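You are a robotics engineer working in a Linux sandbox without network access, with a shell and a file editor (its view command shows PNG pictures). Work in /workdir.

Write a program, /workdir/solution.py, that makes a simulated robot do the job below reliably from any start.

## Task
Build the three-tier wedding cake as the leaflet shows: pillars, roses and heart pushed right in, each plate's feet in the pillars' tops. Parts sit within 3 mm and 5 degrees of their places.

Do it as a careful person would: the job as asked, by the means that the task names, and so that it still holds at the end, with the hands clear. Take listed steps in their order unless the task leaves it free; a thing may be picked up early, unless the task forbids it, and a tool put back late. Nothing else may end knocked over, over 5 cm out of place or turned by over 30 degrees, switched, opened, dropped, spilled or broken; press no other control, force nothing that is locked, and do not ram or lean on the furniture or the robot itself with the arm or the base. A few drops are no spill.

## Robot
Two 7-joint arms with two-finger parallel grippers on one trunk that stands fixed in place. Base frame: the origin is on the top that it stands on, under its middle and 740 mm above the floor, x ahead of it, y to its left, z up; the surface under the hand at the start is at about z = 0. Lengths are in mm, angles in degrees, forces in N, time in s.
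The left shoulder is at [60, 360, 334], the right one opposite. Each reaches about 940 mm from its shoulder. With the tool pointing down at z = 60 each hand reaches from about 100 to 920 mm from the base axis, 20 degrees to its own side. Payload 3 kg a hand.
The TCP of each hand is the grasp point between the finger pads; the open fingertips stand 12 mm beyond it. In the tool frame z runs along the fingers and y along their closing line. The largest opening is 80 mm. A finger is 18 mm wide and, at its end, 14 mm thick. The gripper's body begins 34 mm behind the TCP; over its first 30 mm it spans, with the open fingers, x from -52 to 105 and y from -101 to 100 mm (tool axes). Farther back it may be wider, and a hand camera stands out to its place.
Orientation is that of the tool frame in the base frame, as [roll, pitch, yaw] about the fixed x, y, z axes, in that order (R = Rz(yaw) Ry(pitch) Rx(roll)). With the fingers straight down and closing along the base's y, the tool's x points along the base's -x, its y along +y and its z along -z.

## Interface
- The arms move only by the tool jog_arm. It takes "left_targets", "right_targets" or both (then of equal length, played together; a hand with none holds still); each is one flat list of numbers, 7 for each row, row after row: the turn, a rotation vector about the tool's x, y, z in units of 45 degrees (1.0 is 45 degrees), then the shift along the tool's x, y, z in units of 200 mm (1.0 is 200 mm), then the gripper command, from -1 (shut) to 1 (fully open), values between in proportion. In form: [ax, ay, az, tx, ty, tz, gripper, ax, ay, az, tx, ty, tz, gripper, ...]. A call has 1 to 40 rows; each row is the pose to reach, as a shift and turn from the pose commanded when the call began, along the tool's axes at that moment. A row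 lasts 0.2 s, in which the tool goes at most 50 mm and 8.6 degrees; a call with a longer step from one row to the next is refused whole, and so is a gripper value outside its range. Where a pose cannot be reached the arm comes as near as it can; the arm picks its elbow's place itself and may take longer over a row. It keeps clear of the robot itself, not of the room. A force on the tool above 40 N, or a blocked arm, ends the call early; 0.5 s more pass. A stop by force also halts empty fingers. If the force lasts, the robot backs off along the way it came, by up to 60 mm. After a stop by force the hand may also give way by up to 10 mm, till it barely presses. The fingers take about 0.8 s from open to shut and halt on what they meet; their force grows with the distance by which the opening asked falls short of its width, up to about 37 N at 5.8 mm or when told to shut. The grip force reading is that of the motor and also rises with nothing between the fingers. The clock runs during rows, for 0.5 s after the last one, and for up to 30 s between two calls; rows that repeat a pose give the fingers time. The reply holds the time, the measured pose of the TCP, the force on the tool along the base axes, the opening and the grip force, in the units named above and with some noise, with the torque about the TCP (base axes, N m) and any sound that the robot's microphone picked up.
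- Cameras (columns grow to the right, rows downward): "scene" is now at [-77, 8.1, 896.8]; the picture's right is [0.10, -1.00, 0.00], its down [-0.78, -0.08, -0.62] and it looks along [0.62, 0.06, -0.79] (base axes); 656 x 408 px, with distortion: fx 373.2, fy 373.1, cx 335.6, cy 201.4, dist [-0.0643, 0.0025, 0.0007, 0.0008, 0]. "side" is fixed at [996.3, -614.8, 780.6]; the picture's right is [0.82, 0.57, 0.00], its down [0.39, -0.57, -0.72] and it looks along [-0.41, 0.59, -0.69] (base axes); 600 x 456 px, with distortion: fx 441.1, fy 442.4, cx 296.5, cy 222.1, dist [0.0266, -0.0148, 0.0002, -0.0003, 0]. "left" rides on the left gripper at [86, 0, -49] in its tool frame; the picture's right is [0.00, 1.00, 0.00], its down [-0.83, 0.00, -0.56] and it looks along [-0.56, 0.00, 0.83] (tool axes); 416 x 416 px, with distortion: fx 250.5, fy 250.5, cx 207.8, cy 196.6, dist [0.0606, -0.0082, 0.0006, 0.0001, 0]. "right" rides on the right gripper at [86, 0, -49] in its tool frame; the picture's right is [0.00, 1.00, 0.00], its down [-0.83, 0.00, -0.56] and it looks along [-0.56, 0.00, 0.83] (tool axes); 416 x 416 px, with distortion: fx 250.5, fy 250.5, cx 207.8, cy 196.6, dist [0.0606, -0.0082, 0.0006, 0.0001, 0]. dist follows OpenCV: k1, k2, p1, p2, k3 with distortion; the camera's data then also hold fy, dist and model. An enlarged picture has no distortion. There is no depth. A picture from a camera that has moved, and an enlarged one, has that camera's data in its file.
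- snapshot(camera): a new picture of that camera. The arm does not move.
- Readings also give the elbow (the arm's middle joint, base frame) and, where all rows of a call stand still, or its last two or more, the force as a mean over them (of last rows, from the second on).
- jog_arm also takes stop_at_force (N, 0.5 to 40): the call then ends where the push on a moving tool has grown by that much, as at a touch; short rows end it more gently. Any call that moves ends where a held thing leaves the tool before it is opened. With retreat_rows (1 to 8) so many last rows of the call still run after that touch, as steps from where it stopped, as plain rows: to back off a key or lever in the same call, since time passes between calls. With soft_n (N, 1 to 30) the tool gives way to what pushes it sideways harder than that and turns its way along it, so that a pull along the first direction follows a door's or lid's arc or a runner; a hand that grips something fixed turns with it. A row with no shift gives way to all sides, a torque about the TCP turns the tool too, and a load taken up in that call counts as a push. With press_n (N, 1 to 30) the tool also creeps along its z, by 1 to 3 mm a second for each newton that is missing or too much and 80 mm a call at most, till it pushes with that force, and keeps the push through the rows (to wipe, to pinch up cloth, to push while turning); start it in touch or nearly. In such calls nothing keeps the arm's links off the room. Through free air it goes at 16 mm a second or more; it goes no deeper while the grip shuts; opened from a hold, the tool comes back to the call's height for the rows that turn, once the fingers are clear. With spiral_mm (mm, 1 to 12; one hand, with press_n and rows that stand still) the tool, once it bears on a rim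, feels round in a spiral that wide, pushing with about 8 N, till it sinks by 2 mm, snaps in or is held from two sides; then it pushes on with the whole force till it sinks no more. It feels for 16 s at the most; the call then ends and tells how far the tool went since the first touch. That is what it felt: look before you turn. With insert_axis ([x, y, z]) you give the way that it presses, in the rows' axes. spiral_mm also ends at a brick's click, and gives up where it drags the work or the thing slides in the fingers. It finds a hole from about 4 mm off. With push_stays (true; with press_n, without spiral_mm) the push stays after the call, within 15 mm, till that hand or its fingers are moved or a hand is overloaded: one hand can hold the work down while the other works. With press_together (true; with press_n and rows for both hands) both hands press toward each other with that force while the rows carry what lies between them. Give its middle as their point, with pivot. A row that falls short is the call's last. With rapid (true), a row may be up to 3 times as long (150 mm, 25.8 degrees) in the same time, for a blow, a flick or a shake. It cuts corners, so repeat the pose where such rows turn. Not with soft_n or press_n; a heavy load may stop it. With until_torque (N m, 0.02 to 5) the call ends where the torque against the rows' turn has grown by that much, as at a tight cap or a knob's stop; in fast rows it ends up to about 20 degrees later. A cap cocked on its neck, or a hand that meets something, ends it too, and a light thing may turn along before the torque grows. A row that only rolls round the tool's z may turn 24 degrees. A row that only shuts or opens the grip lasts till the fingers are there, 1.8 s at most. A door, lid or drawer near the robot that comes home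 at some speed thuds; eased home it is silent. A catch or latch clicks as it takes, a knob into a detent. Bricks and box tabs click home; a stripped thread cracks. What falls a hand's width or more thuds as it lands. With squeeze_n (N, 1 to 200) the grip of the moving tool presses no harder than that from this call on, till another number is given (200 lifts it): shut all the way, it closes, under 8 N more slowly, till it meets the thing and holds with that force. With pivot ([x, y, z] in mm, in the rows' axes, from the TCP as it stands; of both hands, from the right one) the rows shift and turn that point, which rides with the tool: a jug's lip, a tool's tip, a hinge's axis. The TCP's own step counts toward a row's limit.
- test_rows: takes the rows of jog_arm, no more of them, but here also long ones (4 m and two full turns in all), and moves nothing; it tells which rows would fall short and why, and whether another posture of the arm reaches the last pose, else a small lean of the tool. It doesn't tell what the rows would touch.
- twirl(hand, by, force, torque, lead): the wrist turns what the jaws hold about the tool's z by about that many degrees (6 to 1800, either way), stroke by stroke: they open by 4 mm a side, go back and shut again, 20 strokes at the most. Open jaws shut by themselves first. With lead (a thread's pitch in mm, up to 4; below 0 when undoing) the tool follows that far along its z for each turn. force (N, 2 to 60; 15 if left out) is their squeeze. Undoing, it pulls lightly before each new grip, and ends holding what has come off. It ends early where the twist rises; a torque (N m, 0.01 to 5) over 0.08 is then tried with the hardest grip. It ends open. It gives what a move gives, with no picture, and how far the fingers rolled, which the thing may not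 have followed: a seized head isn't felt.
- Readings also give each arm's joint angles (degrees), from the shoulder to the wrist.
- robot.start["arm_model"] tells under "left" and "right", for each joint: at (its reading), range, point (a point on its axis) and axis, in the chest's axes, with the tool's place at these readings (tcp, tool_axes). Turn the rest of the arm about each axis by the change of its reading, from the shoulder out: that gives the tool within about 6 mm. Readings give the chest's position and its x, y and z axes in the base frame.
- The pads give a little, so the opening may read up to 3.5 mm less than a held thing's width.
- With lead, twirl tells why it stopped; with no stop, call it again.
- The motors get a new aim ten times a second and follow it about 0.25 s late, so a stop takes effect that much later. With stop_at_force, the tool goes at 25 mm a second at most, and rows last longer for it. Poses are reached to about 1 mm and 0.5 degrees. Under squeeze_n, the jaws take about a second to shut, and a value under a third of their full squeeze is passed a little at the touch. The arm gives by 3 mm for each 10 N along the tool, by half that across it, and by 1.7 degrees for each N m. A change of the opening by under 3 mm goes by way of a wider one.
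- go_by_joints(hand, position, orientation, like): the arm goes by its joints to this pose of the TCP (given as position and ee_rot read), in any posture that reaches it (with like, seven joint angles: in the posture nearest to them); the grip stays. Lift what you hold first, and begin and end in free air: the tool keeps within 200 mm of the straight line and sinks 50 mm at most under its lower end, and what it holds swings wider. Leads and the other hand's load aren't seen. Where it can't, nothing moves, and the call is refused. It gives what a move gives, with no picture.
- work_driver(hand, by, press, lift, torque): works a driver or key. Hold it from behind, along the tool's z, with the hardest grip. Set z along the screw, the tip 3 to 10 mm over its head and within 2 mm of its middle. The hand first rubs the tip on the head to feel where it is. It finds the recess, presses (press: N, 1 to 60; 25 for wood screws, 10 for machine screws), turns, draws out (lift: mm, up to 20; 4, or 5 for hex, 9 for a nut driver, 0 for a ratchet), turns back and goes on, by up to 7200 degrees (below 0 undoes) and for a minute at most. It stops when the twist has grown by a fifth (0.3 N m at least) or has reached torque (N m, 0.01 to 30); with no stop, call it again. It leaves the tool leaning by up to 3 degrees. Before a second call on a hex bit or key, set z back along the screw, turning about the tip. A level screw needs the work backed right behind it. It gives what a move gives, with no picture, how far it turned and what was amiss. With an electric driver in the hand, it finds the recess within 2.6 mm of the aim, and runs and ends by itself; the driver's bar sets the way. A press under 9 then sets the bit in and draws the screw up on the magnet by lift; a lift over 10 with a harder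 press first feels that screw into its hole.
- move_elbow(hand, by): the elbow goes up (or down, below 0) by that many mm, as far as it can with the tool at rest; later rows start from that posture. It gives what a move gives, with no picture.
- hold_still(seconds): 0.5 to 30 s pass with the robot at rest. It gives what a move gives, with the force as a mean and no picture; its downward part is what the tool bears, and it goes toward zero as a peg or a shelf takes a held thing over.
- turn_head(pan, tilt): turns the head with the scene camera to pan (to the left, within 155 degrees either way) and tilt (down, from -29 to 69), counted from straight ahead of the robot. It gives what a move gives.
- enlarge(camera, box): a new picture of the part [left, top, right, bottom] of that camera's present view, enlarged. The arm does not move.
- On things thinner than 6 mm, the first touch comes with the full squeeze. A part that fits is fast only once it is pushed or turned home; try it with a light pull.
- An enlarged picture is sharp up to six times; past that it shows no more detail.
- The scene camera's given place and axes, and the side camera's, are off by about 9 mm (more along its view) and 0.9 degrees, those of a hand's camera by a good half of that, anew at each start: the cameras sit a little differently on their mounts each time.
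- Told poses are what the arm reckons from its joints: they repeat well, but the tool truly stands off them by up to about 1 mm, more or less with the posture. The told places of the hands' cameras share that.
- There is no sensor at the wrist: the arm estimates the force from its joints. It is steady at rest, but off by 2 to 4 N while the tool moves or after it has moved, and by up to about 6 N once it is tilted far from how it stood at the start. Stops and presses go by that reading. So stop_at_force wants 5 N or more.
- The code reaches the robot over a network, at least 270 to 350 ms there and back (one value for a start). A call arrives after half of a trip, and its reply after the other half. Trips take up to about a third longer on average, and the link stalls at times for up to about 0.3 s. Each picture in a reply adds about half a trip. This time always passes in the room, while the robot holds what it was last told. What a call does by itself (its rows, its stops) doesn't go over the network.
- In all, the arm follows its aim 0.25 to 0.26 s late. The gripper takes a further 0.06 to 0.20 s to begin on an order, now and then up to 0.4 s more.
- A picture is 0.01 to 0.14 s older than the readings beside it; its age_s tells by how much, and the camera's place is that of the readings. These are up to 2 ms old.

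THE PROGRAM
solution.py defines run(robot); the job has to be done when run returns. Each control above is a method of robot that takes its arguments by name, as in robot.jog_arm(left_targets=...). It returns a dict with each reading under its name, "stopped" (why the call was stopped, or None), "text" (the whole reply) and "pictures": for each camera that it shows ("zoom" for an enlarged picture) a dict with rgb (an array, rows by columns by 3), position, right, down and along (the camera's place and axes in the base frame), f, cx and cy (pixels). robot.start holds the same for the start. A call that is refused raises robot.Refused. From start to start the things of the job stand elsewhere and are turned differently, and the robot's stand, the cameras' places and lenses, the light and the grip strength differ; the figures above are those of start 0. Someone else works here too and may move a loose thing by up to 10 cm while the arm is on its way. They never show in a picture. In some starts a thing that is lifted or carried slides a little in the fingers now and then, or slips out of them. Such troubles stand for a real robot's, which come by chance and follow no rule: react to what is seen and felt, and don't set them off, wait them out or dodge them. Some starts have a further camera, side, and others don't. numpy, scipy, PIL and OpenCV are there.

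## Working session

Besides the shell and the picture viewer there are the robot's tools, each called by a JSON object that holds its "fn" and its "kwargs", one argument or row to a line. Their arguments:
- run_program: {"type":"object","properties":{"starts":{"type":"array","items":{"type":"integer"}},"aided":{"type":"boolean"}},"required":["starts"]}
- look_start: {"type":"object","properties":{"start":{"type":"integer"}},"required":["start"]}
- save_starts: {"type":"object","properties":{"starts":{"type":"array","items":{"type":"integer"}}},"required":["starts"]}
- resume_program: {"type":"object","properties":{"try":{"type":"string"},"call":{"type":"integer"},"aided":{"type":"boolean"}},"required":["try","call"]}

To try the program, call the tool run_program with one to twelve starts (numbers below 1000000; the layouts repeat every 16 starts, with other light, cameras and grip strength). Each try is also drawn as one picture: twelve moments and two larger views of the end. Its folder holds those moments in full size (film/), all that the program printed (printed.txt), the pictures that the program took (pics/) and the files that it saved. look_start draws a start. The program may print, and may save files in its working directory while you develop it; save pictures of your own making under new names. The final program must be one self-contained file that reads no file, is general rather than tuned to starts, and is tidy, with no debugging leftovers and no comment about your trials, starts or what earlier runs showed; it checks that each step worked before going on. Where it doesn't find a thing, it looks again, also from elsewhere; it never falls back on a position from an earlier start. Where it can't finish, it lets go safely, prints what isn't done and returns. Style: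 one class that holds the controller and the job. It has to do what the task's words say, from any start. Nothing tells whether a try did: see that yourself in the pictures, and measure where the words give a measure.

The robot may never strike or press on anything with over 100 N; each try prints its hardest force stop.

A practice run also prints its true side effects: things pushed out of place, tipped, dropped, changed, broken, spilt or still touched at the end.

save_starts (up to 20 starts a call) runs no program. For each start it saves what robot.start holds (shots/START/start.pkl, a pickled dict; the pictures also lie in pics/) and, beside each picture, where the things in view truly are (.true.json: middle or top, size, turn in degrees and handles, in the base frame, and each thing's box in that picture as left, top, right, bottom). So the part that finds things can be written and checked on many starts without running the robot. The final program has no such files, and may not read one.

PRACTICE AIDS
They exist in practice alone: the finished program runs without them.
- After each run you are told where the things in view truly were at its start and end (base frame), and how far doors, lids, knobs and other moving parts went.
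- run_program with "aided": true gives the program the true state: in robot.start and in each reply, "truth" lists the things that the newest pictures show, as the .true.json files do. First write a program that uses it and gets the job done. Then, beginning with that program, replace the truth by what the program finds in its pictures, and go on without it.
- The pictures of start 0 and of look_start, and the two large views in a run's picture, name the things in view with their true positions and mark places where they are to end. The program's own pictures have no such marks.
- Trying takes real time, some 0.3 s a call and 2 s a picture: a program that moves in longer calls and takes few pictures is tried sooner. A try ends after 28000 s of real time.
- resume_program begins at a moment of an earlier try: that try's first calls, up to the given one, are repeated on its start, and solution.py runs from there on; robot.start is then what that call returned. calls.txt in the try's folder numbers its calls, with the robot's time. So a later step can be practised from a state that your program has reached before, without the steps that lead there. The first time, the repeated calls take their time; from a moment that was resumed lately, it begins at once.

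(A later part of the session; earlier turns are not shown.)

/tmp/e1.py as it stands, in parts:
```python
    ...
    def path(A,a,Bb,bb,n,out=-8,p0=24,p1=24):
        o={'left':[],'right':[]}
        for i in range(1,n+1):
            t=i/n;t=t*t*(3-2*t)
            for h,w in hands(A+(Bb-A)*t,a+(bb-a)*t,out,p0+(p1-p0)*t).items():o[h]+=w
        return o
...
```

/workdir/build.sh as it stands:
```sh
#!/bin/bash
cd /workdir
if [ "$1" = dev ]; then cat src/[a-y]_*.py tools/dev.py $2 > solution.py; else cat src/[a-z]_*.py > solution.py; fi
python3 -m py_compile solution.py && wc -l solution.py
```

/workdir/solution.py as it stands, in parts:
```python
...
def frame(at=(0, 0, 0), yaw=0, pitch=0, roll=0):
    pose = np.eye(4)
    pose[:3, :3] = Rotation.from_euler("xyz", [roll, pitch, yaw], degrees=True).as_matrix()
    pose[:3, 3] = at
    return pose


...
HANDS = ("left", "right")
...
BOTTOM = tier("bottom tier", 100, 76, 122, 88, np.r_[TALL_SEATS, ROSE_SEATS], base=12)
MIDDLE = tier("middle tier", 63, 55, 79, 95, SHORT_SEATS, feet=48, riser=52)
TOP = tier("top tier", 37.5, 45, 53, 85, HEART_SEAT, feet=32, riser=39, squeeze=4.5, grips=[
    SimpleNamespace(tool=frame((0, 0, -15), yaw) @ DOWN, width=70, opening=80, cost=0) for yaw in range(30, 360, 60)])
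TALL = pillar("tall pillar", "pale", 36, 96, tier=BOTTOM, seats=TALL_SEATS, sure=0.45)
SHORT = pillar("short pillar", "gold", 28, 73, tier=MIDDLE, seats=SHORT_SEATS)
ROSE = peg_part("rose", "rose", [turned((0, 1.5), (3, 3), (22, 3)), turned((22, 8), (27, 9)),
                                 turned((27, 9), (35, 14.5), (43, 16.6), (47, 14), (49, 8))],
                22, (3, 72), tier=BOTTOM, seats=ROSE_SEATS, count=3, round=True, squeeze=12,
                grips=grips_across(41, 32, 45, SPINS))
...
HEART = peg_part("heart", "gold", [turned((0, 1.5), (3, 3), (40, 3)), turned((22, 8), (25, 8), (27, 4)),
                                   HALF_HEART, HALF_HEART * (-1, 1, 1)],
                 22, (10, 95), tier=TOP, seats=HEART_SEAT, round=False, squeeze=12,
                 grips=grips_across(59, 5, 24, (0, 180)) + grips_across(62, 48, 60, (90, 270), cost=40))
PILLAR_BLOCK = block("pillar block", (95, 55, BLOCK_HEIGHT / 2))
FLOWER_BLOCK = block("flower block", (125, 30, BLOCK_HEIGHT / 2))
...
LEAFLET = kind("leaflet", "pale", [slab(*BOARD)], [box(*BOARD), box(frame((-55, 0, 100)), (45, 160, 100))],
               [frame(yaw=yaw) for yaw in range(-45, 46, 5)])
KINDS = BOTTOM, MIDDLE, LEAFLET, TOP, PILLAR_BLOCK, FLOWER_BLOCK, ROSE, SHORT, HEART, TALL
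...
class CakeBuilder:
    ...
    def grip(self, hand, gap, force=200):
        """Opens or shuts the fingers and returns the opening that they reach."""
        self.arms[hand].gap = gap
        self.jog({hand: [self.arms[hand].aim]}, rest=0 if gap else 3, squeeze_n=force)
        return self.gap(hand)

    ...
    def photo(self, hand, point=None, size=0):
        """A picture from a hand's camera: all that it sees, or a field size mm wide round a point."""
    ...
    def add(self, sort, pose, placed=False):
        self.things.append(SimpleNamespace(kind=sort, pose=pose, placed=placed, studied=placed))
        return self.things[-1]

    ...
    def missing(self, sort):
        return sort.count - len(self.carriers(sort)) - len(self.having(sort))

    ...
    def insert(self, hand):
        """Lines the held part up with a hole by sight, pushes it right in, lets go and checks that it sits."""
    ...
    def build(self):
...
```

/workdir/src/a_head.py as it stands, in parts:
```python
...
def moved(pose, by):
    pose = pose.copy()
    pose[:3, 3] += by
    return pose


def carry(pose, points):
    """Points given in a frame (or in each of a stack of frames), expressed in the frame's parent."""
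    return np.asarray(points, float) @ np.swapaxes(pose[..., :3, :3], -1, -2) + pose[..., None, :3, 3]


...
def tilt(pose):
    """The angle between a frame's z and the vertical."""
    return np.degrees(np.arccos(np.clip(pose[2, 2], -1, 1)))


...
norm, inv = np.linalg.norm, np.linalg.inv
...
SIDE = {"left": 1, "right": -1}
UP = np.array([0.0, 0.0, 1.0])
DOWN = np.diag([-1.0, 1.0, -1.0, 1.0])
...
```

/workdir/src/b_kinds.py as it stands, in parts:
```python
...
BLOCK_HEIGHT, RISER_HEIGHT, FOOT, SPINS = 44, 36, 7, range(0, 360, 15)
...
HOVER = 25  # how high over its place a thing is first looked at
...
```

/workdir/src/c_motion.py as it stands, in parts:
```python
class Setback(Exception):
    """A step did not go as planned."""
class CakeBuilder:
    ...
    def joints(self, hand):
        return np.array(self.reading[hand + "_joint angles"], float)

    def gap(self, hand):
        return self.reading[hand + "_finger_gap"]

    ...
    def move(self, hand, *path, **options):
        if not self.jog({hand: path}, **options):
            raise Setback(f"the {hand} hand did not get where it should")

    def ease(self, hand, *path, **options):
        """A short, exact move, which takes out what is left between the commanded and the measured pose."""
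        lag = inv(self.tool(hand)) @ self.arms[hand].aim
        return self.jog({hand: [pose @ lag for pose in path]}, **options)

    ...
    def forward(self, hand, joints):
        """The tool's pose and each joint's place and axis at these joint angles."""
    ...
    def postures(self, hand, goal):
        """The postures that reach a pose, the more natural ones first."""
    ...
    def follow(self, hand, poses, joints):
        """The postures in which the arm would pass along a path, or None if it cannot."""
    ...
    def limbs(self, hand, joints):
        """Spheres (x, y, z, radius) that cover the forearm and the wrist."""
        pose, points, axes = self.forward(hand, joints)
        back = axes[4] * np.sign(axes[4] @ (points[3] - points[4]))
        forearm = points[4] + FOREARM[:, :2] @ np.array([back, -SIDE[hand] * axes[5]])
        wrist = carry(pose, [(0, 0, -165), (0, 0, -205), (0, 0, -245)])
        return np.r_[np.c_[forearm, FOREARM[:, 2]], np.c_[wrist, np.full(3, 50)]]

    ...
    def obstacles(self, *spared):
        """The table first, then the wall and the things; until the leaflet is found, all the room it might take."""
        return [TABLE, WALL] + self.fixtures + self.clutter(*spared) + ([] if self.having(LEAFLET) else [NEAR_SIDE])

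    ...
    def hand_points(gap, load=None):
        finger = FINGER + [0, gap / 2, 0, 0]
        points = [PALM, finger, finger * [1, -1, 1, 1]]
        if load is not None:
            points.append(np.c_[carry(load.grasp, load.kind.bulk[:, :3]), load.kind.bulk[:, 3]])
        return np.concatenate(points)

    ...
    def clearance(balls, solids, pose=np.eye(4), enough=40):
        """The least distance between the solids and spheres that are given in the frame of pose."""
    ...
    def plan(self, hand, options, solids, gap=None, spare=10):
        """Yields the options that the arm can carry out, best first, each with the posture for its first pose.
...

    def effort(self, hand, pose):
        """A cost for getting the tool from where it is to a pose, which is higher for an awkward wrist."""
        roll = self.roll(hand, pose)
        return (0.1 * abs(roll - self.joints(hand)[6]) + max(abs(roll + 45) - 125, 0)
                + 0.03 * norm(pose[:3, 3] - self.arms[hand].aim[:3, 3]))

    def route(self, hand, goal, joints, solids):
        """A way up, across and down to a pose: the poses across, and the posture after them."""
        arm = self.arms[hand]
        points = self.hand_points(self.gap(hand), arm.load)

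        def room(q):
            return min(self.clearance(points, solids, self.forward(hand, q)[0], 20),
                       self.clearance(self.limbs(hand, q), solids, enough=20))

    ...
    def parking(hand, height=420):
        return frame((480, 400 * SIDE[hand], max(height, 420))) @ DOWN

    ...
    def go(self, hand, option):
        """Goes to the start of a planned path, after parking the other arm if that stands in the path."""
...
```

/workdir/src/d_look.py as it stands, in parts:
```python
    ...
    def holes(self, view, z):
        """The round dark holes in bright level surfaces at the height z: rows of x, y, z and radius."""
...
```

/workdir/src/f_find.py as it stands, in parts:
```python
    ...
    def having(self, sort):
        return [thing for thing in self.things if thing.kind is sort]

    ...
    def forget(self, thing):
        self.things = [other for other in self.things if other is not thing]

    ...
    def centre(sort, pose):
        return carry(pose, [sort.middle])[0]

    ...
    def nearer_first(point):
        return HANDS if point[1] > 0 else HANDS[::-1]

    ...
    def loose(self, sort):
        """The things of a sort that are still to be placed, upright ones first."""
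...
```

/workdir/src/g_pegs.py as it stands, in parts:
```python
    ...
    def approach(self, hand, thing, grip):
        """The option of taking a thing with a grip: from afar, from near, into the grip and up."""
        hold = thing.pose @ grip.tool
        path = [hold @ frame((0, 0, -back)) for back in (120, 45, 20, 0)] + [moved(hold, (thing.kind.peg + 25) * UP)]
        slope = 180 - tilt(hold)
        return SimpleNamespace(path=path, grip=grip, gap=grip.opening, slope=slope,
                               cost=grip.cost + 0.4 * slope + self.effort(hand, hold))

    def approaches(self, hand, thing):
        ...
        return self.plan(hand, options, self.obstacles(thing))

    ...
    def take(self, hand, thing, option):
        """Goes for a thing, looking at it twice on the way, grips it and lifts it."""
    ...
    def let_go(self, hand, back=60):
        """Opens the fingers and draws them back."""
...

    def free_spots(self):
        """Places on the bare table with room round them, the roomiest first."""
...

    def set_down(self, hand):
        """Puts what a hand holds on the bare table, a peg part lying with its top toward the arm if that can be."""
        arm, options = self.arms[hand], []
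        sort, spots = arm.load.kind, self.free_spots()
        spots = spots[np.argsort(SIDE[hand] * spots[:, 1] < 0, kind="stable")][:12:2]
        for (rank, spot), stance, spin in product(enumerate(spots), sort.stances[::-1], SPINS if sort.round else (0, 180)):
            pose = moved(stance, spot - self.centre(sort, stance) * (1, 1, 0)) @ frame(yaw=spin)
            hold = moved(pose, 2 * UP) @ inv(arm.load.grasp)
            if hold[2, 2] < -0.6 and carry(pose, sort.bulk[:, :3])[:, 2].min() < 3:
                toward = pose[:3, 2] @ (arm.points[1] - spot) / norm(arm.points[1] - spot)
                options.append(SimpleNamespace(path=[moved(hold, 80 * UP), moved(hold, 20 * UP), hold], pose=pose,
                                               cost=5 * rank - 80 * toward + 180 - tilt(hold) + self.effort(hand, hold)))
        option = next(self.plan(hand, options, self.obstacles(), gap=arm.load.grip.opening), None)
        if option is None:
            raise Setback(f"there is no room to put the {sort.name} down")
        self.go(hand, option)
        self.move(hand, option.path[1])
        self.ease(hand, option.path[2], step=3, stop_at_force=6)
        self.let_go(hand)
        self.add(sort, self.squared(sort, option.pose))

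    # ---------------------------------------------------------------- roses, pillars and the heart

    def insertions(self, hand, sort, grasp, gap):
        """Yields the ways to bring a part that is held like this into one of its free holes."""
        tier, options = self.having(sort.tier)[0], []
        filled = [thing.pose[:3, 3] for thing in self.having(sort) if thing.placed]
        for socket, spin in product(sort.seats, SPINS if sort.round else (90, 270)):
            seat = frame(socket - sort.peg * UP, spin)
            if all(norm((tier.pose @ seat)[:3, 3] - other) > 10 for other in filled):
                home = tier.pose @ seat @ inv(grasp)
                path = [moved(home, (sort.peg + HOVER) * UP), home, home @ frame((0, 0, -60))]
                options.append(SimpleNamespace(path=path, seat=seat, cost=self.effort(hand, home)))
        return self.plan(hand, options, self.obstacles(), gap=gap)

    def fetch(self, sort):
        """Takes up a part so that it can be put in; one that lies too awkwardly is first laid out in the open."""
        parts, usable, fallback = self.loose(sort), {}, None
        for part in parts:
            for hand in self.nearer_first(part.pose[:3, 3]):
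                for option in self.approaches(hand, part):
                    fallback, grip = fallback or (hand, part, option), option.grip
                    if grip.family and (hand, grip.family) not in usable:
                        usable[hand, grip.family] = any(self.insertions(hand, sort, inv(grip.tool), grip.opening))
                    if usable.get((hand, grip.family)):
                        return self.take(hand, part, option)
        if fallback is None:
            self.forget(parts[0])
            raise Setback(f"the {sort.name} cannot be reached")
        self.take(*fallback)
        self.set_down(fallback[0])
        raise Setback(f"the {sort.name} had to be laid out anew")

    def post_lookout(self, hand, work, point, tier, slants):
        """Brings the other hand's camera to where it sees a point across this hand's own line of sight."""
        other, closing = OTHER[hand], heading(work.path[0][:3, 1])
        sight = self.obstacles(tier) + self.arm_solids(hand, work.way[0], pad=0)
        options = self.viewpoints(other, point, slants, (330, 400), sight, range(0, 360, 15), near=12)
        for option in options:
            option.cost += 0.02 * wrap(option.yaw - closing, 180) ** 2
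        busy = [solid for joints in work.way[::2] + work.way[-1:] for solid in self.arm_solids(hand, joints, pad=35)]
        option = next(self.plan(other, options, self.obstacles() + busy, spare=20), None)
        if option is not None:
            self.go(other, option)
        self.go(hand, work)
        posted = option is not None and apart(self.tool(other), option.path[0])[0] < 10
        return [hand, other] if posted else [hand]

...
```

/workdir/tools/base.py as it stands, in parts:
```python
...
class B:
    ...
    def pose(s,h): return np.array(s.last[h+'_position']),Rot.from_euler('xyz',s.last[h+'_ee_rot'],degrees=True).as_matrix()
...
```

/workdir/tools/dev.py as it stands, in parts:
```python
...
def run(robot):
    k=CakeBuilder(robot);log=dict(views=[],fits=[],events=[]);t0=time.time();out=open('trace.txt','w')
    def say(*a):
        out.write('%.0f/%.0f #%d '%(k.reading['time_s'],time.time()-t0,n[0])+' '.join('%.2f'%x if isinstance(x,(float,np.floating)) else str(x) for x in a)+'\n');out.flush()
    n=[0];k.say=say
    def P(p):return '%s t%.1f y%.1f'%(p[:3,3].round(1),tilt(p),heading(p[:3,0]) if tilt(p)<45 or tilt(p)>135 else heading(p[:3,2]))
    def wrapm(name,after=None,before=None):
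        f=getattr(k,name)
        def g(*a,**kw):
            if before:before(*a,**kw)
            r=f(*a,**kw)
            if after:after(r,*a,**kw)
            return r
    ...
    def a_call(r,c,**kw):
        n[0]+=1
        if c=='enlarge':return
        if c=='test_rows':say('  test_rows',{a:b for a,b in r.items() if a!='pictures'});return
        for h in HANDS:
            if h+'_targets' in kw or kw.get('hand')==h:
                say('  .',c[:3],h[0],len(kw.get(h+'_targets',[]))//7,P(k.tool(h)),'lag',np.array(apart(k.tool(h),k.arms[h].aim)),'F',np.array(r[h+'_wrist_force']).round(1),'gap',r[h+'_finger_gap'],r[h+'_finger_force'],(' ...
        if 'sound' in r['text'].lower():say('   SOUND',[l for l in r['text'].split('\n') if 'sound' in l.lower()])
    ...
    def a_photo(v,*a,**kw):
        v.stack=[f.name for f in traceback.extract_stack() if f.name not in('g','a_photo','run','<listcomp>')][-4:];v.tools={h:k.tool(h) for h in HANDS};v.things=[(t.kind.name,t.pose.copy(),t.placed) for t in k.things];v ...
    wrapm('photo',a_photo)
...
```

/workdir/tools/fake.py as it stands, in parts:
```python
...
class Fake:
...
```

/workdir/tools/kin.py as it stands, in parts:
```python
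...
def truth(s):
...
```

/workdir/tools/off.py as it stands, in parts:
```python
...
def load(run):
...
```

```bash
cd /workdir; cat > tools/fake2.py <<'E'
"""whole job on the kinematic stand-in with perception stubbed; usage: fake2.py N..."""
import sys,os,time,pickle,numpy as np
sys.path.insert(0,'/workdir/tools')
from fake import Fake
from kin import truth
M={};exec(open('/workdir/solution.py').read(),M);globals().update({k:v for k,v in M.items() if not k.startswith('__')})
KN={'bottom':BOTTOM,'middle':MIDDLE,'top cake':TOP,'white':TALL,'gold':SHORT,'rose':ROSE,'heart':HEART,'pillar block':PILLAR_BLOCK,'flower block':FLOWER_BLOCK,'leaflet':LEAFLET}
def poses(T):
    out=[]
    for t in T:
        key=[a for a in KN if a in t['name']]
        if not key:continue
        s=KN[key[0]];c=np.array(t['centre'],float)
        if s.peg:P=frame(c,t['yaw'],0,t['tilt'] if t['tilt']>5 else 0)@frame((0,0,-t['size'][2]/2))
        elif s is LEAFLET:P=frame((*c[:2],0),t['yaw']-90)
        elif s.round:P=frame((*c[:2],s.top),t['yaw']+90)
        else:P=frame(c,t['yaw'])
        out.append((s,P))
    return out
def DEV(k):
    R=k.robot;T=poses(ALL.get(N) or truth(N))
    for s,P in T:k.add(s,P,s is BOTTOM).studied=True
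    if k.missing(BOTTOM):k.add(BOTTOM,frame((615,50,88),180),True)
    print(N,'unknown',[s.name for s in KINDS if k.missing(s)],end=' ')
    k.orient=lambda:None;k.scan=lambda *a:None;k.fit=lambda s,p,*a,**kw:(p,.8);k.quality=lambda *a:.8;k.hole_offset=lambda *a:np.zeros(3);k.measure=lambda t,v:t.pose
    k.holds=lambda h:True
    k.overviews=[k.photo('left')];sample=k.sample;k.sample=lambda im,px,*a:np.ones(3)
    jog=R.jog_arm
    def j(**kw):
        r=jog(**kw)
        for h in HANDS:
            if k.arms[h].load:r[h+'_finger_gap']=k.arms[h].load.grip.width
        return r
    R.jog_arm=j;k.build()
M['DEV']=DEV
ALL=pickle.load(open('/workdir/tools/alltruth.pkl','rb')) if os.path.exists('/workdir/tools/alltruth.pkl') else {}
for N in map(int,sys.argv[1:]):
    os.makedirs(f'/tmp/f{N}',exist_ok=True);os.chdir(f'/tmp/f{N}');t=time.time();R=Fake(N,M);M['run'](R);print('  sim %.0f s, real %.0f s, calls %d'%(R.r['time_s'],time.time()-t,R.n))
E
python3 tools/fake2.py 0 2>&1 | tail -30; grep -E "TAKE|WORK|eyes|SET|park" /tmp/f0/trace.txt | cut -c1-150
```

```text
0 unknown ['flower block'] Setback: the tall pillar had to be laid out anew
   fake: go_by_joints right [ 21.  12.  -7. 153.  43.  -1. -35.] [  3.  11.   2. 156.   1.  -3.  -2.]
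Setback: the tall pillar had to be laid out anew
Setback: the tall pillar had to be laid out anew
Setback: the tall pillar had to be laid out anew
Setback: the tall pillar had to be laid out anew
Setback: the tall pillar had to be laid out anew
Setback: the tall pillar had to be laid out anew
Setback: the tall pillar had to be laid out anew
Setback: the tall pillar had to be laid out anew
Setback: the tall pillar had to be laid out anew
Giving up: the tall pillar had to be laid out anew
Not done: tall pillar, middle tier, short pillar, top tier, heart
  sim 338 s, real 15 s, calls 178
0/0 #1 TAKE left rose [701.  295.   22.5] t0.0 y92.0 (0, 3.6, 32) slope 0.00 room 9.34
11/0 #9 WORK left [575.5 168.4 110.6] t180.0 y180.0 room 9.30
20/1 #12  eyes ['left', 'right']
28/1 #22 TAKE left rose [699.  359.   22.5] t0.0 y92.0 (0, 3.6, 32) slope 0.00 room 10
39/1 #30 WORK left [694.  100.  110.6] t180.0 y180.0 room 9.30
46/1 #33  eyes ['left', 'right']
55/1 #43 TAKE left rose [697.  423.   22.5] t0.0 y92.0 (0, 3.6, 32) slope 0.00 room 8.94
66/1 #51 WORK left [575.5  31.6 110.6] t180.0 y-165.0 room 9.30
73/2 #54  eyes ['left', 'right']
82/2 #64 TAKE right tall pillar [ 722. -202.    8.] t0.0 y82.0 (0, 3.6, 17.5) slope 0.00 room 10
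82/2 #64  park left
97/2 #73 WORK right [639.   58.4 128.6] t180.0 y-30.0 room 10
105/2 #76  eyes ['right', 'left']
115/2 #86 TAKE right tall pillar [ 731. -140.    8.] t0.0 y82.0 (0, 3.6, 17.5) slope 0.00 room 10
125/2 #94 WORK right [567.  100.  128.6] t180.0 y-30.0 room 10
132/3 #97  eyes ['right', 'left']
141/3 #107 TAKE right tall pillar [ 779.4 -344.4   13.8] t91.0 y165.0 None slope 15.03 room 10
153/3 #115 SET DOWN right
162/3 #120 SETBACK the tall pillar had to be laid out anew
162/4 #120 TAKE right tall pillar [ 581.6 -313.4   13.5] t91.0 y-174.0 (75, 3.6, 17.5) slope 16.00 room 10
174/5 #128 SET DOWN right
185/5 #134 SETBACK the tall pillar had to be laid out anew
185/6 #134 TAKE right tall pillar [ 581.6 -313.4   13.5] t91.0 y-174.0 (75, 3.6, 17.5) slope 16.00 room 10
195/6 #142 SET DOWN right
203/6 #147 SETBACK the tall pillar had to be laid out anew
203/7 #147 TAKE right tall pillar [ 581.6 -313.4   13.5] t91.0 y-174.0 (75, 3.6, 17.5) slope 16.00 room 10
213/7 #155 SET DOWN right
221/7 #160 SETBACK the tall pillar had to be laid out anew
221/8 #160 TAKE right tall pillar [ 581.6 -313.4   13.5] t91.0 y-174.0 (75, 3.6, 17.5) slope 16.00 room 10
231/8 #168 SET DOWN right
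239/9 #173 SETBACK the tall pillar had to be laid out anew
239/10 #173 TAKE right tall pillar [ 581.6 -313.4   13.5] t91.0 y-174.0 (75, 3.6, 17.5) slope 16.00 room 10
249/10 #181 SET DOWN right
257/10 #186 SETBACK the tall pillar had to be laid out anew
257/11 #186 TAKE right tall pillar [ 581.6 -313.4   13.5] t91.0 y-174.0 (75, 3.6, 17.5) slope 16.00 room 10
267/11 #194 SET DOWN right
276/11 #199 SETBACK the tall pillar had to be laid out anew
276/12 #199 TAKE right tall pillar [ 581.6 -313.4   13.5] t91.0 y-174.0 (75, 3.6, 17.5) slope 16.00 room 10
285/12 #207 SET DOWN right
294/13 #212 SETBACK the tall pillar had to be laid out anew
294/14 #212 TAKE right tall pillar [ 581.6 -313.4   13.5] t91.0 y-174.0 (75, 3.6, 17.5) slope 16.00 room 10
303/14 #220 SET DOWN right
312/14 #225 SETBACK the tall pillar had to be laid out anew
312/15 #225 TAKE right tall pillar [ 581.6 -313.4   13.5] t91.0 y-174.0 (75, 3.6, 17.5) slope 16.00 room 10
322/15 #233 SET DOWN right
330/15 #238 SETBACK the tall pillar had to be laid out anew
330/15 #238 SETBACK the tall pillar had to be laid out anew
330/15 #238  park left
334/15 #239  park right
```

```bash
cd /workdir; cat > /tmp/t6.py <<'E'
import sys;sys.argv=['x']
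exec(open('/workdir/tools/fake2.py').read())
k=CakeBuilder(Fake(0,M))
for s,P in poses(truth(0)):
    if s is not TALL and s is not ROSE:k.add(s,P,s is BOTTOM)
p=k.add(TALL,frame((581.6,-313.4,13.5),-84,0,91))
from collections import Counter
for h in HANDS[::-1]:
    t=time.time();print(h,Counter(o.grip.family for o in k.approaches(h,p)),time.time()-t)
    for g in TALL.grips[:34]:
        t=time.time();L=list(k.insertions(h,TALL,inv(g.tool),33));print(g.family,len(L),'%.1f'%(time.time()-t),end=' | ')
    print()
E
python3 /tmp/t6.py
```

```text
right Counter({None: 6, (75, 3.6, 17.5): 1, (90, 3.6, 17.5): 1, (75, 8, 17.5): 1, (90, 8, 17.5): 1, (-75, 3.6, 17.5): 1, (-90, 3.6, 17.5): 1, (-75, 8, 17.5): 1, (-90, 8, 17.5): 1, (135, 8, 17.5): 1}) 0.2302560806274414
(0, 3.6, 17.5) 66 0.5 | (15, 3.6, 17.5) 59 0.5 | (-15, 3.6, 17.5) 58 0.5 | (30, 3.6, 17.5) 48 0.5 | (-30, 3.6, 17.5) 45 0.5 | (42, 3.6, 17.5) 44 0.5 | (-42, 3.6, 17.5) 21 0.3 | (52, 3.6, 17.5) 37 0.5 | (-52, 3.6, 17.5) 9 0.3 | (62, 3.6, 17.5) 30 0.5 | (-62, 3.6, 17.5) 8 0.2 | (75, 3.6, 17.5) 2 0.1 | (-75, 3.6, 17.5) 3 0.1 | (90, 3.6, 17.5) 0 0.1 | (-90, 3.6, 17.5) 0 0.1 | (135, 3.6, 17.5) 0 0.0 | (-135, 3.6, 17.5) 0 0.0 | (0, 8, 17.5) 65 0.5 | (15, 8, 17.5) 59 0.5 | (-15, 8, 17.5) 58 0.5 | (30, 8, 17.5) 48 0.6 | (-30, 8, 17.5) 45 0.5 | (42, 8, 17.5) 44 0.5 | (-42, 8, 17.5) 37 0.5 | (52, 8, 17.5) 38 0.6 | (-52, 8, 17.5) 12 0.3 | (62, 8, 17.5) 31 0.5 | (-62, 8, 17.5) 7 0.2 | (75, 8, 17.5) 3 0.1 | (-75, 8, 17.5) 4 0.2 | (90, 8, 17.5) 0 0.1 | (-90, 8, 17.5) 0 0.1 | (135, 8, 17.5) 0 0.0 | (-135, 8, 17.5) 0 0.0 | 
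left Counter({None: 2}) 0.25736212730407715
(0, 3.6, 17.5) 64 0.5 | (15, 3.6, 17.5) 67 0.5 | (-15, 3.6, 17.5) 64 0.5 | (30, 3.6, 17.5) 72 0.5 | (-30, 3.6, 17.5) 59 0.6 | (42, 3.6, 17.5) 61 0.6 | (-42, 3.6, 17.5) 20 0.4 | (52, 3.6, 17.5) 54 0.6 | (-52, 3.6, 17.5) 11 0.3 | (62, 3.6, 17.5) 42 0.7 | (-62, 3.6, 17.5) 9 0.3 | (75, 3.6, 17.5) 3 0.1 | (-75, 3.6, 17.5) 4 0.2 | (90, 3.6, 17.5) 0 0.1 | (-90, 3.6, 17.5) 0 0.1 | (135, 3.6, 17.5) 0 0.0 | (-135, 3.6, 17.5) 0 0.0 | (0, 8, 17.5) 64 0.5 | (15, 8, 17.5) 67 0.5 | (-15, 8, 17.5) 64 0.5 | (30, 8, 17.5) 72 0.5 | (-30, 8, 17.5) 59 0.5 | (42, 8, 17.5) 61 0.5 | (-42, 8, 17.5) 40 0.7 | (52, 8, 17.5) 54 0.6 | (-52, 8, 17.5) 13 0.4 | (62, 8, 17.5) 41 0.7 | (-62, 8, 17.5) 9 0.3 | (75, 8, 17.5) 4 0.1 | (-75, 8, 17.5) 6 0.2 | (90, 8, 17.5) 0 0.1 | (-90, 8, 17.5) 0 0.1 | (135, 8, 17.5) 0 0.0 | (-135, 8, 17.5) 0 0.0 | 
```

```bash
cd /workdir; cat > /tmp/t6.py <<'E'
import sys;sys.argv=['x']
exec(open('/workdir/tools/fake2.py').read())
k=CakeBuilder(Fake(0,M))
for s,P in poses(truth(0)):
    if s is not TALL and s is not ROSE:k.add(s,P,s is BOTTOM)
p=k.add(TALL,frame((581.6,-313.4,13.5),-84,0,91))
h='right';S=k.obstacles(p)
for g in TALL.grips:
    H=p.pose@g.tool
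    if g.family and H[2,2]<-.5 and abs(H[2,1])<.1 and abs(g.family[0]) in(42,52,62):
        o=k.approach(h,p,g);pts=k.hand_points(33)
        print(g.family,H[:3,3].round(),'%.0f'%o.slope,[round(k.clearance(pts,S[:1],q),1) for q in o.path][2:4],[round(k.clearance(pts,S[1:],q)) for q in o.path],[q.round() for q in k.postures(h,o.path[0])][:1])
E
python3 /tmp/t6.py
```

```text
(42, 3.6, 17.5) [ 506. -321.   15.] 49 [np.float64(-26.3), np.float64(-39.4)] [-16, -6, -7, -1, 11] []
(52, 3.6, 17.5) [ 507. -321.   15.] 39 [np.float64(-4.1), np.float64(-19.6)] [-5, -5, -5, -5, 20] []
(62, 3.6, 17.5) [ 507. -321.   15.] 29 [np.float64(16.7), np.float64(-0.7)] [1, 3, 4, 5, 32] []
(42, 8, 17.5) [ 503. -322.   17.] 49 [np.float64(-23.4), np.float64(-36.5)] [-19, -7, -6, -4, 9] []
(52, 8, 17.5) [ 504. -322.   18.] 39 [np.float64(-0.7), np.float64(-16.2)] [-5, -5, -5, -5, 19] []
(62, 8, 17.5) [ 505. -321.   19.] 29 [np.float64(20.6), np.float64(3.1)] [1, 3, 4, 5, 32] []
(-42, 3.6, 17.5) [ 506. -321.   15.] 49 [np.float64(11.8), np.float64(-1.3)] [-16, -6, -7, 0, 27] []
(-52, 3.6, 17.5) [ 507. -321.   15.] 39 [np.float64(14.3), np.float64(-1.2)] [4, 20, 25, 29, 40] []
(-62, 3.6, 17.5) [ 507. -321.   15.] 29 [np.float64(16.7), np.float64(-0.7)] [40, 40, 40, 39, 40] [array([ 47.,   6., -36., 148., 158.,   2.,  29.])]
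(-42, 8, 17.5) [ 503. -322.   17.] 49 [np.float64(14.7), np.float64(1.6)] [-19, -7, -6, -1, 26] []
(-52, 8, 17.5) [ 504. -322.   18.] 39 [np.float64(17.8), np.float64(2.2)] [3, 19, 24, 28, 40] []
(-62, 8, 17.5) [ 505. -321.   19.] 29 [np.float64(20.6), np.float64(3.1)] [40, 40, 40, 40, 40] []
```

```bash
cd /workdir; python3 - <<'E'
p='/workdir/src/g_pegs.py';s=open(p).read()
a=s.index("    def set_down(");b=s.index("    # ---------------------------------------------------------------- roses")
s=s[:a]+'''    def set_down(self, hand):
        """Puts what a hand holds on the bare table; a peg part so that it can be taken up well, if that can be."""
        arm, usable, choice = self.arms[hand], {}, None
        sort, spots = arm.load.kind, self.free_spots()
        spots = spots[np.argsort(SIDE[hand] * spots[:, 1] < 0, kind="stable")][:15:3]
        stances = [stance for stance in sort.stances if carry(stance, sort.bulk[:, :3])[:, 2].min() < 3]
        for spot, stance in product(spots, stances[::-1][::4] + stances[:1]):
            pose, options = moved(stance, spot - self.centre(sort, stance) * (1, 1, 0)), []
            for spin in SPINS if sort.round else (0, 180):
                hold = moved(pose, 1.5 * UP) @ frame(yaw=spin) @ inv(arm.load.grasp)
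                if hold[2, 2] < -0.6:
                    options.append(SimpleNamespace(path=[moved(hold, 80 * UP), moved(hold, 20 * UP), hold], pose=pose,
                                                   cost=180 - tilt(hold) + self.effort(hand, hold)))
            option = next(self.plan(hand, options, self.obstacles(), gap=arm.load.grip.opening), None)
            choice = choice or option
            if option and (not sort.peg or self.choose_grip(SimpleNamespace(kind=sort, pose=pose), usable)):
                choice = option
                break
        if choice is None:
            raise Setback(f"there is no room to put the {sort.name} down")
        self.go(hand, choice)
        self.move(hand, choice.path[1])
        self.ease(hand, choice.path[2], step=3, stop_at_force=6)
        self.let_go(hand)
        self.add(sort, choice.pose)

'''+s[b:]
a=s.index("    def fetch(");b=s.index("    def post_lookout(")
s=s[:a]+'''    def choose_grip(self, part, usable):
        """A hand and an approach with which a part can be taken and then put in; usable remembers the latter."""
        for hand in self.nearer_first(part.pose[:3, 3]):
            for option in self.approaches(hand, part):
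                grip = option.grip
                if grip.family and (hand, grip.family) not in usable:
                    usable[hand, grip.family] = any(self.insertions(hand, part.kind, inv(grip.tool), grip.opening))
                if usable.get((hand, grip.family)):
                    return hand, option
        return None

    def fetch(self, sort):
        """Takes up a part so that it can be put in; one that lies too awkwardly is first laid out in the open."""
        parts, usable = self.loose(sort), {}
        for part in parts:
            choice = self.choose_grip(part, usable)
            if choice:
                return self.take(choice[0], part, choice[1])
        for part in parts:
            for hand in self.nearer_first(part.pose[:3, 3]):
                for option in self.approaches(hand, part):
                    self.take(hand, part, option)
                    self.set_down(hand)
                    raise Setback(f"the {sort.name} had to be laid out anew")
        self.forget(parts[0])
        raise Setback(f"the {sort.name} cannot be reached")

'''+s[b:]
open(p,'w').write(s)
E
./build.sh dev; python3 tools/fake2.py 0 2>&1 | tail -30; grep -E "TAKE|WORK|eyes|SET|park" /tmp/f0/trace.txt | cut -c1-150 | tail -32
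```

```text
1503 solution.py
0 unknown ['flower block'] Setback: the tall pillar had to be laid out anew
Setback: there is no free way for the right hand
Setback: there is no free way for the right hand
Setback: there is no free way for the right hand
Setback: there is no free way for the right hand
Setback: there is no free way for the right hand
Setback: there is no free way for the right hand
Setback: there is no free way for the right hand
Setback: there is no free way for the right hand
Setback: there is no free way for the right hand
Setback: there is no free way for the right hand
Giving up: there is no free way for the right hand
Setback: there is no free way for the right hand
Setback: there is no free way for the right hand
Setback: there is no free way for the right hand
The right hand is not clear: there is no free way for the right hand
Not done: middle tier, short pillar, top tier, heart
  sim 214 s, real 13 s, calls 93
185/4 #129 WORK right [635.2 145.4 130.9] t138.0 y135.0 room 0.54
187/6 #130  park left
204/7 #134  eyes ['right']
214/7 #141  park left
214/7 #141 SETBACK there is no free way for the right hand
214/7 #141  park left
214/8 #141 SETBACK there is no free way for the right hand
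214/8 #141  park left
214/8 #141 SETBACK there is no free way for the right hand
214/8 #141  park left
214/9 #141 SETBACK there is no free way for the right hand
214/9 #141  park left
214/9 #141 SETBACK there is no free way for the right hand
214/9 #141  park left
214/10 #141 SETBACK there is no free way for the right hand
214/10 #141  park left
214/10 #141 SETBACK there is no free way for the right hand
214/10 #141  park left
214/11 #141 SETBACK there is no free way for the right hand
214/11 #141  park left
214/11 #141 SETBACK there is no free way for the right hand
214/11 #141  park left
214/12 #141 SETBACK there is no free way for the right hand
214/12 #141 SETBACK there is no free way for the right hand
214/12 #141  park left
214/12 #141  park right
214/12 #141 SETBACK there is no free way for the right hand
214/12 #141  park right
214/12 #141 SETBACK there is no free way for the right hand
214/12 #141  park right
214/13 #141 SETBACK there is no free way for the right hand
214/13 #141 SETBACK there is no free way for the right hand
```

```bash
cd /workdir; grep -v photo /tmp/f0/trace.txt | sed -n '/#129 WORK/,/#141/p' | cut -c1-150 | head -30; cat > /tmp/t6.py <<'E'
import sys;sys.argv=['x']
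exec(open('/workdir/tools/fake2.py').read())
N=0;os.chdir('/tmp/f0')
route=CakeBuilder.route
def r(k,hand,goal,joints,solids):
    x=route(k,hand,goal,joints,solids)
    if x is None and k.reading['time_s']>180:
        arm=k.arms[hand];pts=k.hand_points(k.gap(hand),arm.load)
        room=lambda q:(round(k.clearance(pts,solids,k.forward(hand,q)[0],20)),round(k.clearance(k.limbs(hand,q),solids,enough=20)))
        print('FAIL',k.reading['time_s'],hand,k.joints(hand).round(),joints.round(),arm.aim[:3,3].round(),goal[:3,3].round(),room(k.joints(hand)),room(joints))
        for P,q in ((arm.aim,k.joints(hand)),(goal,joints)):
            for rise in (50,100,200,300):
                w=k.follow(hand,[P,moved(P,rise*UP)],q);print('  ',rise,w and [room(x) for x in w])
        if k.reading['time_s']>205:raise KeyError
    return x
CakeBuilder.route=r
M['run'](Fake(0,M))
E
python3 /tmp/t6.py 2>&1 | cut -c1-220 | head -50
```

```text
185/4 #129 WORK right [635.2 145.4 130.9] t138.0 y135.0 room 0.54
187/5 #130   . jog l 4 [775.7 277.2 239.7] t152.2 y45.1 lag [0. 0.] F [0. 0. 0.] gap 45.00 0.00 
187/6 #130  park left
193/6 #131   . jog l 27 [480. 400. 420.] t180.0 y-180.0 lag [0. 0.] F [0. 0. 0.] gap 45.00 0.00 
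202/7 #132   . jog r 40 [645.9 122.5 219.8] t139.6 y137.2 lag [0. 0.] F [0. 0. 0.] gap 17.50 0.10 
203/7 #133   . jog r 2 [635.2 145.4 208. ] t138.0 y135.0 lag [0. 0.] F [0. 0. 0.] gap 17.50 0.10 
204/7 #134   . jog r 2 [635.2 145.4 191.9] t138.0 y135.0 lag [0. 0.] F [0. 0. 0.] gap 17.50 0.10 
204/7 #134  eyes ['right']
206/7 #136   . jog r 4 [635.2 145.4 175.9] t138.0 y135.0 lag [0. 0.] F [0. 0. 0.] gap 17.50 0.10 
211/7 #138   . jog r 19 [635.2 145.4 130.4] t138.0 y135.0 lag [0. 0.] F [0. 0. 0.] gap 17.50 0.10 
212/7 #139   . jog r 1 [635.2 145.4 130.4] t138.0 y135.0 lag [0. 0.] F [0. 0. 0.] gap 33.00 0.10 
214/7 #140   . jog r 5 [606.8 173.7 175. ] t138.0 y135.0 lag [0. 0.] F [0. 0. 0.] gap 33.00 0.10 
214/7 #141 ADD tall pillar [639.  141.6  52. ] t0.0 y45.0 placed
0 unknown ['flower block'] Setback: the tall pillar had to be laid out anew
FAIL 186.69999999999996 right [ -2.  21. -10. 137.  75.  55.  27.] [ 57.  54. -10.  63. -35.  72. 109.] [ 523. -346.   78.] [635. 145. 192.] (20, 20) (20, 18)
   50 [(20, 20), (20, 20), (20, 20)]
   100 [(20, 20), (20, 20), (20, 20), (20, 20)]
   200 [(20, 20), (20, 20), (20, 20), (20, 20), (20, 20), (20, 20)]
   300 [(20, 20), (20, 20), (20, 20), (20, 20), (20, 20), (20, 20), (20, 20), (20, 20)]
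   50 [(20, 18), (20, -2), (20, -21)]
   100 [(20, 18), (20, -8), (19, -33), (-9, -50)]
   200 [(20, 18), (20, -14), (7, -41), (-22, -54), (-46, -48), (-58, -36)]
   300 None
FAIL 213.89999999999998 right [ 54.  56.   0.  59. -43.  77. 113.] [ 64.  51.   3.  56. -10.  66.  49.] [607. 174. 175.] [417. 359. 247.] (20, 19) (1, -29)
   50 [(20, 19), (20, 3), (20, -22)]
   100 [(20, 19), (20, -6), (20, -38), (20, -60)]
   200 [(20, 19), (20, -12), (20, -50), (18, -63), (-11, -63), (-24, -62)]
   300 None
   50 [(1, -29), (-20, -31), (-35, -33)]
   100 [(1, -29), (-25, -32), (-37, -41), (-35, -71)]
   200 None
   300 None
Traceback (most recent call last):
  File "<string>", line 1497, in run
  File "<string>", line 34, in DEV
  File "<string>", line 1436, in build
  File "<string>", line 1418, in persist
  File "<string>", line 1321, in mount_middle
  File "<string>", line 1281, in waiting_tier
  File "<string>", line 1461, in g
  File "<string>", line 1249, in locate
  File "<string>", line 619, in look
  File "<string>", line 556, in go
  File "<string>", line 520, in travel
  File "/tmp/t6.py", line 14, in r
    if k.reading['time_s']>205:raise KeyError
                               ^^^^^^^^^^^^^^
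KeyError
```

```bash
cd /workdir; python3 - <<'E'
p='/workdir/src/g_pegs.py';s=open(p).read()
a=s.index("    def insertions(");b=s.index("    def fetch(")
s=s[:a]+'''    def insertions(self, hand, sort, grasp, gap):
        """Yields the ways to bring a part that is held like this into one of its free holes.

        A part that is held from above takes the farthest hole, which leaves the near ones for a leaning hand.
        """
        tier, options = self.having(sort.tier)[0], []
        filled = [carry(inv(tier.pose) @ thing.pose, [sort.peg * UP])[0] for thing in self.having(sort) if thing.placed]
        free = [socket for socket in sort.seats if all(norm(socket - other) > 10 for other in filled)]
        free.sort(key=lambda socket: -norm(carry(tier.pose, [socket]) - self.arms[hand].points[1]))
        for (rank, socket), spin in product(enumerate(free), SPINS if sort.round else (90, 270)):
            seat = frame(socket - sort.peg * UP, spin)
            home = tier.pose @ seat @ inv(grasp)
            path = [moved(home, (sort.peg + HOVER) * UP), home, home @ frame((0, 0, -60))]
            options.append(SimpleNamespace(path=path, seat=seat, cost=self.effort(hand, home) + 30 * rank * (tilt(home) > 160)))
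        return self.plan(hand, options, self.obstacles(), gap=gap)

    def choose_grip(self, part, tolls):
        """The best hand and approach for taking a part and then putting it in; tolls keeps what the latter costs."""
        least, choice = np.inf, None
        for hand in self.nearer_first(part.pose[:3, 3]):
            for option in self.approaches(hand, part):
                grip, key = option.grip, (hand, option.grip.family)
                if option.cost > least - 25:
                    break
                if key not in tolls:
                    way = grip.family and next(self.insertions(hand, part.kind, inv(grip.tool), grip.opening), None)
                    tolls[key] = way.cost if way else np.inf
                if option.cost + tolls[key] < least:
                    least, choice = option.cost + tolls[key], (hand, option)
        return choice

'''+s[b:]
s=s.replace("usable","tolls")
open(p,'w').write(s)
p='/workdir/src/c_motion.py';s=open(p).read()
a=s.index("    def effort(");b=s.index("    def route(")
s=s[:a]+'''    def effort(self, hand, pose):
        """A cost for getting the tool to a pose, which is higher for a twisted wrist and for a long reach."""
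        arm, roll, wrist = self.arms[hand], self.roll(hand, pose), pose[:3, 3] - 210 * pose[:3, 2]
        return (0.1 * abs(roll - self.joints(hand)[6]) + max(abs(roll + 45) - 125, 0) + 0.03 * norm(pose[:3, 3] - arm.aim[:3, 3])
                + 0.2 * max(norm(wrist - arm.points[1]) - 680, 0) + 0.1 * max(-SIDE[hand] * wrist[1] - 100, 0))

'''+s[b:]
s=s.replace("return frame((480, 400 * SIDE[hand], max(height, 420))) @ DOWN","return frame((340, 530 * SIDE[hand], max(height, 420))) @ DOWN")
open(p,'w').write(s)
E
./build.sh dev; python3 tools/fake2.py 0 2>&1 | tail -30; grep -E "TAKE|WORK|eyes|SET|park" /tmp/f0/trace.txt | cut -c1-150 | tail -38
```

```text
1511 solution.py
0 unknown ['flower block'] Setback: the tall pillar had to be laid out anew
   fake: go_by_joints right [ 41.  35.  22.  83. -70.  95. -58.] [ 93.  43. -50.  86. -32.  73. -72.]
   fake: go_by_joints right [ 71.  46. -23.  68.  24.  60. -34.] [ 53.  44.   5.  69.   1.  58. -24.]
   fake: go_by_joints right [  1. -48. -24. 143. -18.  82. -13.] [-27. -43.  -3. 144.  -2.  79. -29.]
   fake: go_by_joints right [ 35.  51.  26.  85. -18.  26. -17.] [ 49.  48.   9.  86.   8.  26. -33.]
   fake: go_by_joints right [ -3. -46. -21. 144. -15.  81. -16.] [-27. -43.  -3. 144.  -2.  79. -29.]
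   fake: go_by_joints right [ 13.  36.  37.  85. -30.  53.  27.] [39. 31.  3. 86. -6. 49. 14.]
   fake: go_by_joints right [  1. -48. -24. 143. -18.  82. -13.] [-27. -43.  -3. 144.  -2.  79. -29.]
   fake: go_by_joints left [  33.  -30.  -37.  156.   59.   37. -110.] [   3.  -24.  -10.  154.   71.   49. -116.]
   fake: go_by_joints right [ 19.  36.  29.  73. -17.  75.  18.] [37. 33.  3. 73. -2. 74. 11.]
   fake: go_by_joints right [  0. -47. -23. 143. -17.  82. -14.] [-27. -43.  -3. 144.  -2.  79. -29.]
   fake: go_by_joints right [  7. -35.  23. 136.  26.  52. -27.] [ 33. -32.   2. 137.   7.  48. -13.]
   fake: go_by_joints right [ -2. -46. -22. 144. -16.  81. -15.] [-27. -43.  -3. 144.  -2.  79. -29.]
The cake is built.
  sim 486 s, real 22 s, calls 178
72/8 #53  eyes ['left', 'right']
80/8 #63 TAKE right tall pillar [ 722. -202.    8.] t0.0 y82.0 (0, 3.6, 17.5) slope 0.00 room 10
91/8 #71 WORK right [639.  141.6 128.6] t180.0 y-45.0 room 10
102/9 #74  eyes ['right', 'left']
112/9 #84 TAKE right tall pillar [ 731. -140.    8.] t0.0 y82.0 (0, 3.6, 17.5) slope 0.00 room 10
122/9 #92 WORK right [639.   58.4 128.6] t180.0 y-45.0 room 10
126/9 #94  eyes ['right', 'left']
136/10 #104 TAKE right tall pillar [ 779.4 -344.4   13.8] t91.0 y165.0 None slope 15.03 room 10
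147/10 #112 SET DOWN right
159/10 #117 SETBACK the tall pillar had to be laid out anew
159/11 #117 TAKE right tall pillar [ 539.6 -268.9   13.5] t91.0 y-102.0 (62, 8, 17.5) slope 29.00 room 10
171/11 #125 WORK right [562.  105.  128.8] t118.0 y-45.0 room 8.18
184/12 #129  eyes ['right', 'left']
193/12 #139  park left
207/12 #143  park right
221/13 #147  park right
263/13 #168  park left
270/13 #171  park right
283/15 #175 TAKE right short pillar [ 807.  -311.     0.5] t0.0 y-36.0 (-15, 3.6, 17.5) slope 15.00 room 10
297/15 #183 WORK right [630.2 127.2 232.5] t165.0 y-150.0 room 10
306/15 #186  eyes ['right', 'left']
315/18 #196 TAKE right short pillar [ 782.  -211.    16.5] t0.0 y82.0 (0, 3.6, 17.5) slope 0.00 room 8.66
329/18 #205 WORK right [631.   72.3 232.6] t180.0 y-135.0 room 10
335/18 #207  eyes ['right', 'left']
344/19 #217 TAKE right short pillar [ 790.  -148.    16.5] t0.0 y82.0 (0, 3.6, 17.5) slope 0.00 room 10
358/19 #226 WORK right [583.  100.  232.6] t180.0 y-165.0 room 10
365/19 #229  eyes ['right', 'left']
374/19 #239  park right
387/20 #243  park left
397/20 #246 TAKE right top tier [ 517. -131.   85.] t0.0 y-168.0  slope 0.00 room 10
406/20 #254 WORK right [615. 100. 286.] t180.0 y-150.0 room 10
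422/20 #259  eyes ['right', 'left']
430/20 #273  park right
441/21 #277 TAKE left heart [696.  487.   22.5] t0.0 y92.0 (0, 3.6, 5) slope 0.00 room 10
454/21 #285 WORK left [615.  100.  341.6] t180.0 y90.0 room 10
466/22 #288  eyes ['left', 'right']
475/22 #298  park left
479/22 #299  park right
```

```bash
cd /workdir; python3 - <<'E'
p='/workdir/tools/dev.py';s=open(p).read()
s=s.replace("        if c=='enlarge':return\n","        if c=='enlarge':\n            last[0]=r.get('truth');return\n")
s=s.replace("n=[0];k.say=say","n=[0];last=[None];k.say=say")
s=s.replace("v.call=n[0];","v.call=n[0];v.truth=last[0];")
open(p,'w').write(s)
E
./build.sh dev
```

```text
1512 solution.py
```

{"fn": "run_program", "kwargs": {
  "starts": [6],
  "aided": true
}}

```text
start 6: the program ran to its end; ended at 664 s after 341 calls; force stops 0; side effects: none; picture: runs/015_start6/film.png
truly, at the start (base frame, mm): middle cake tier middle [533.0, 310.0, 62.0], turned 106.0 degrees; top cake tier middle [534.0, -223.0, 57.0], turned 86.0 degrees; heart topper middle [749.0, 473.0, 60.0], turned 94.0 degrees; tall white pillar middle [694.0, -311.0, 56.0], turned 105.0 degrees; short gold pillar middle [752.0, -296.0, 53.0], turned 105.0 degrees; sugar rose middle [763.0, 281.0, 47.0], turned 94.0 degrees; tall white pillar middle [678.0, -250.0, 56.0], turned 105.0 degrees; short gold pillar middle [736.0, -235.0, 53.0], turned 105.0 degrees; sugar rose middle [758.0, 345.0, 47.0], turned 94.0 degrees; tall white pillar middle [662.0, -189.0, 56.0], turned 105.0 degrees; short gold pillar middle [720.0, -174.0, 53.0], turned 105.0 degrees; sugar rose middle [753.0, 409.0, 47.0], turned 94.0 degrees; bottom cake tier middle [615.0, 50.0, 44.0], turned 90.0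 degrees; wide wooden riser middle [533.0, 310.0, 18.0], turned 106.0 degrees; narrow wooden riser middle [534.0, -223.0, 18.0], turned 86.0 degrees; wedding cake leaflet middle [295.0, -197.0, 133.0], turned 99.0 degrees
truly, at the end (base frame, mm): middle cake tier middle [616.0, 50.0, 174.0], turned 90.0 degrees; top cake tier middle [617.0, 50.0, 273.0], turned 60.0 degrees; heart topper middle [617.0, 50.0, 317.0], turned 90.0 degrees; tall white pillar middle [567.0, 50.0, 100.0], turned 149.0 degrees; short gold pillar middle [632.0, 78.0, 216.0], turned 134.0 degrees; sugar rose middle [575.0, -19.0, 91.0], turned 65.0 degrees; tall white pillar middle [639.0, 91.0, 100.0], turned 135.0 degrees; short gold pillar middle [632.0, 22.0, 216.0], turned 120.0 degrees; sugar rose middle [694.0, 50.0, 91.0], turned 79.0 degrees; tall white pillar middle [639.0, 8.0, 100.0], turned 119.0 degrees; short gold pillar middle [584.0, 49.0, 216.0], turned 89.0 degrees; sugar rose middle [575.0, 118.0, 91.0], turned 64.0 degrees
The cake is built.
```

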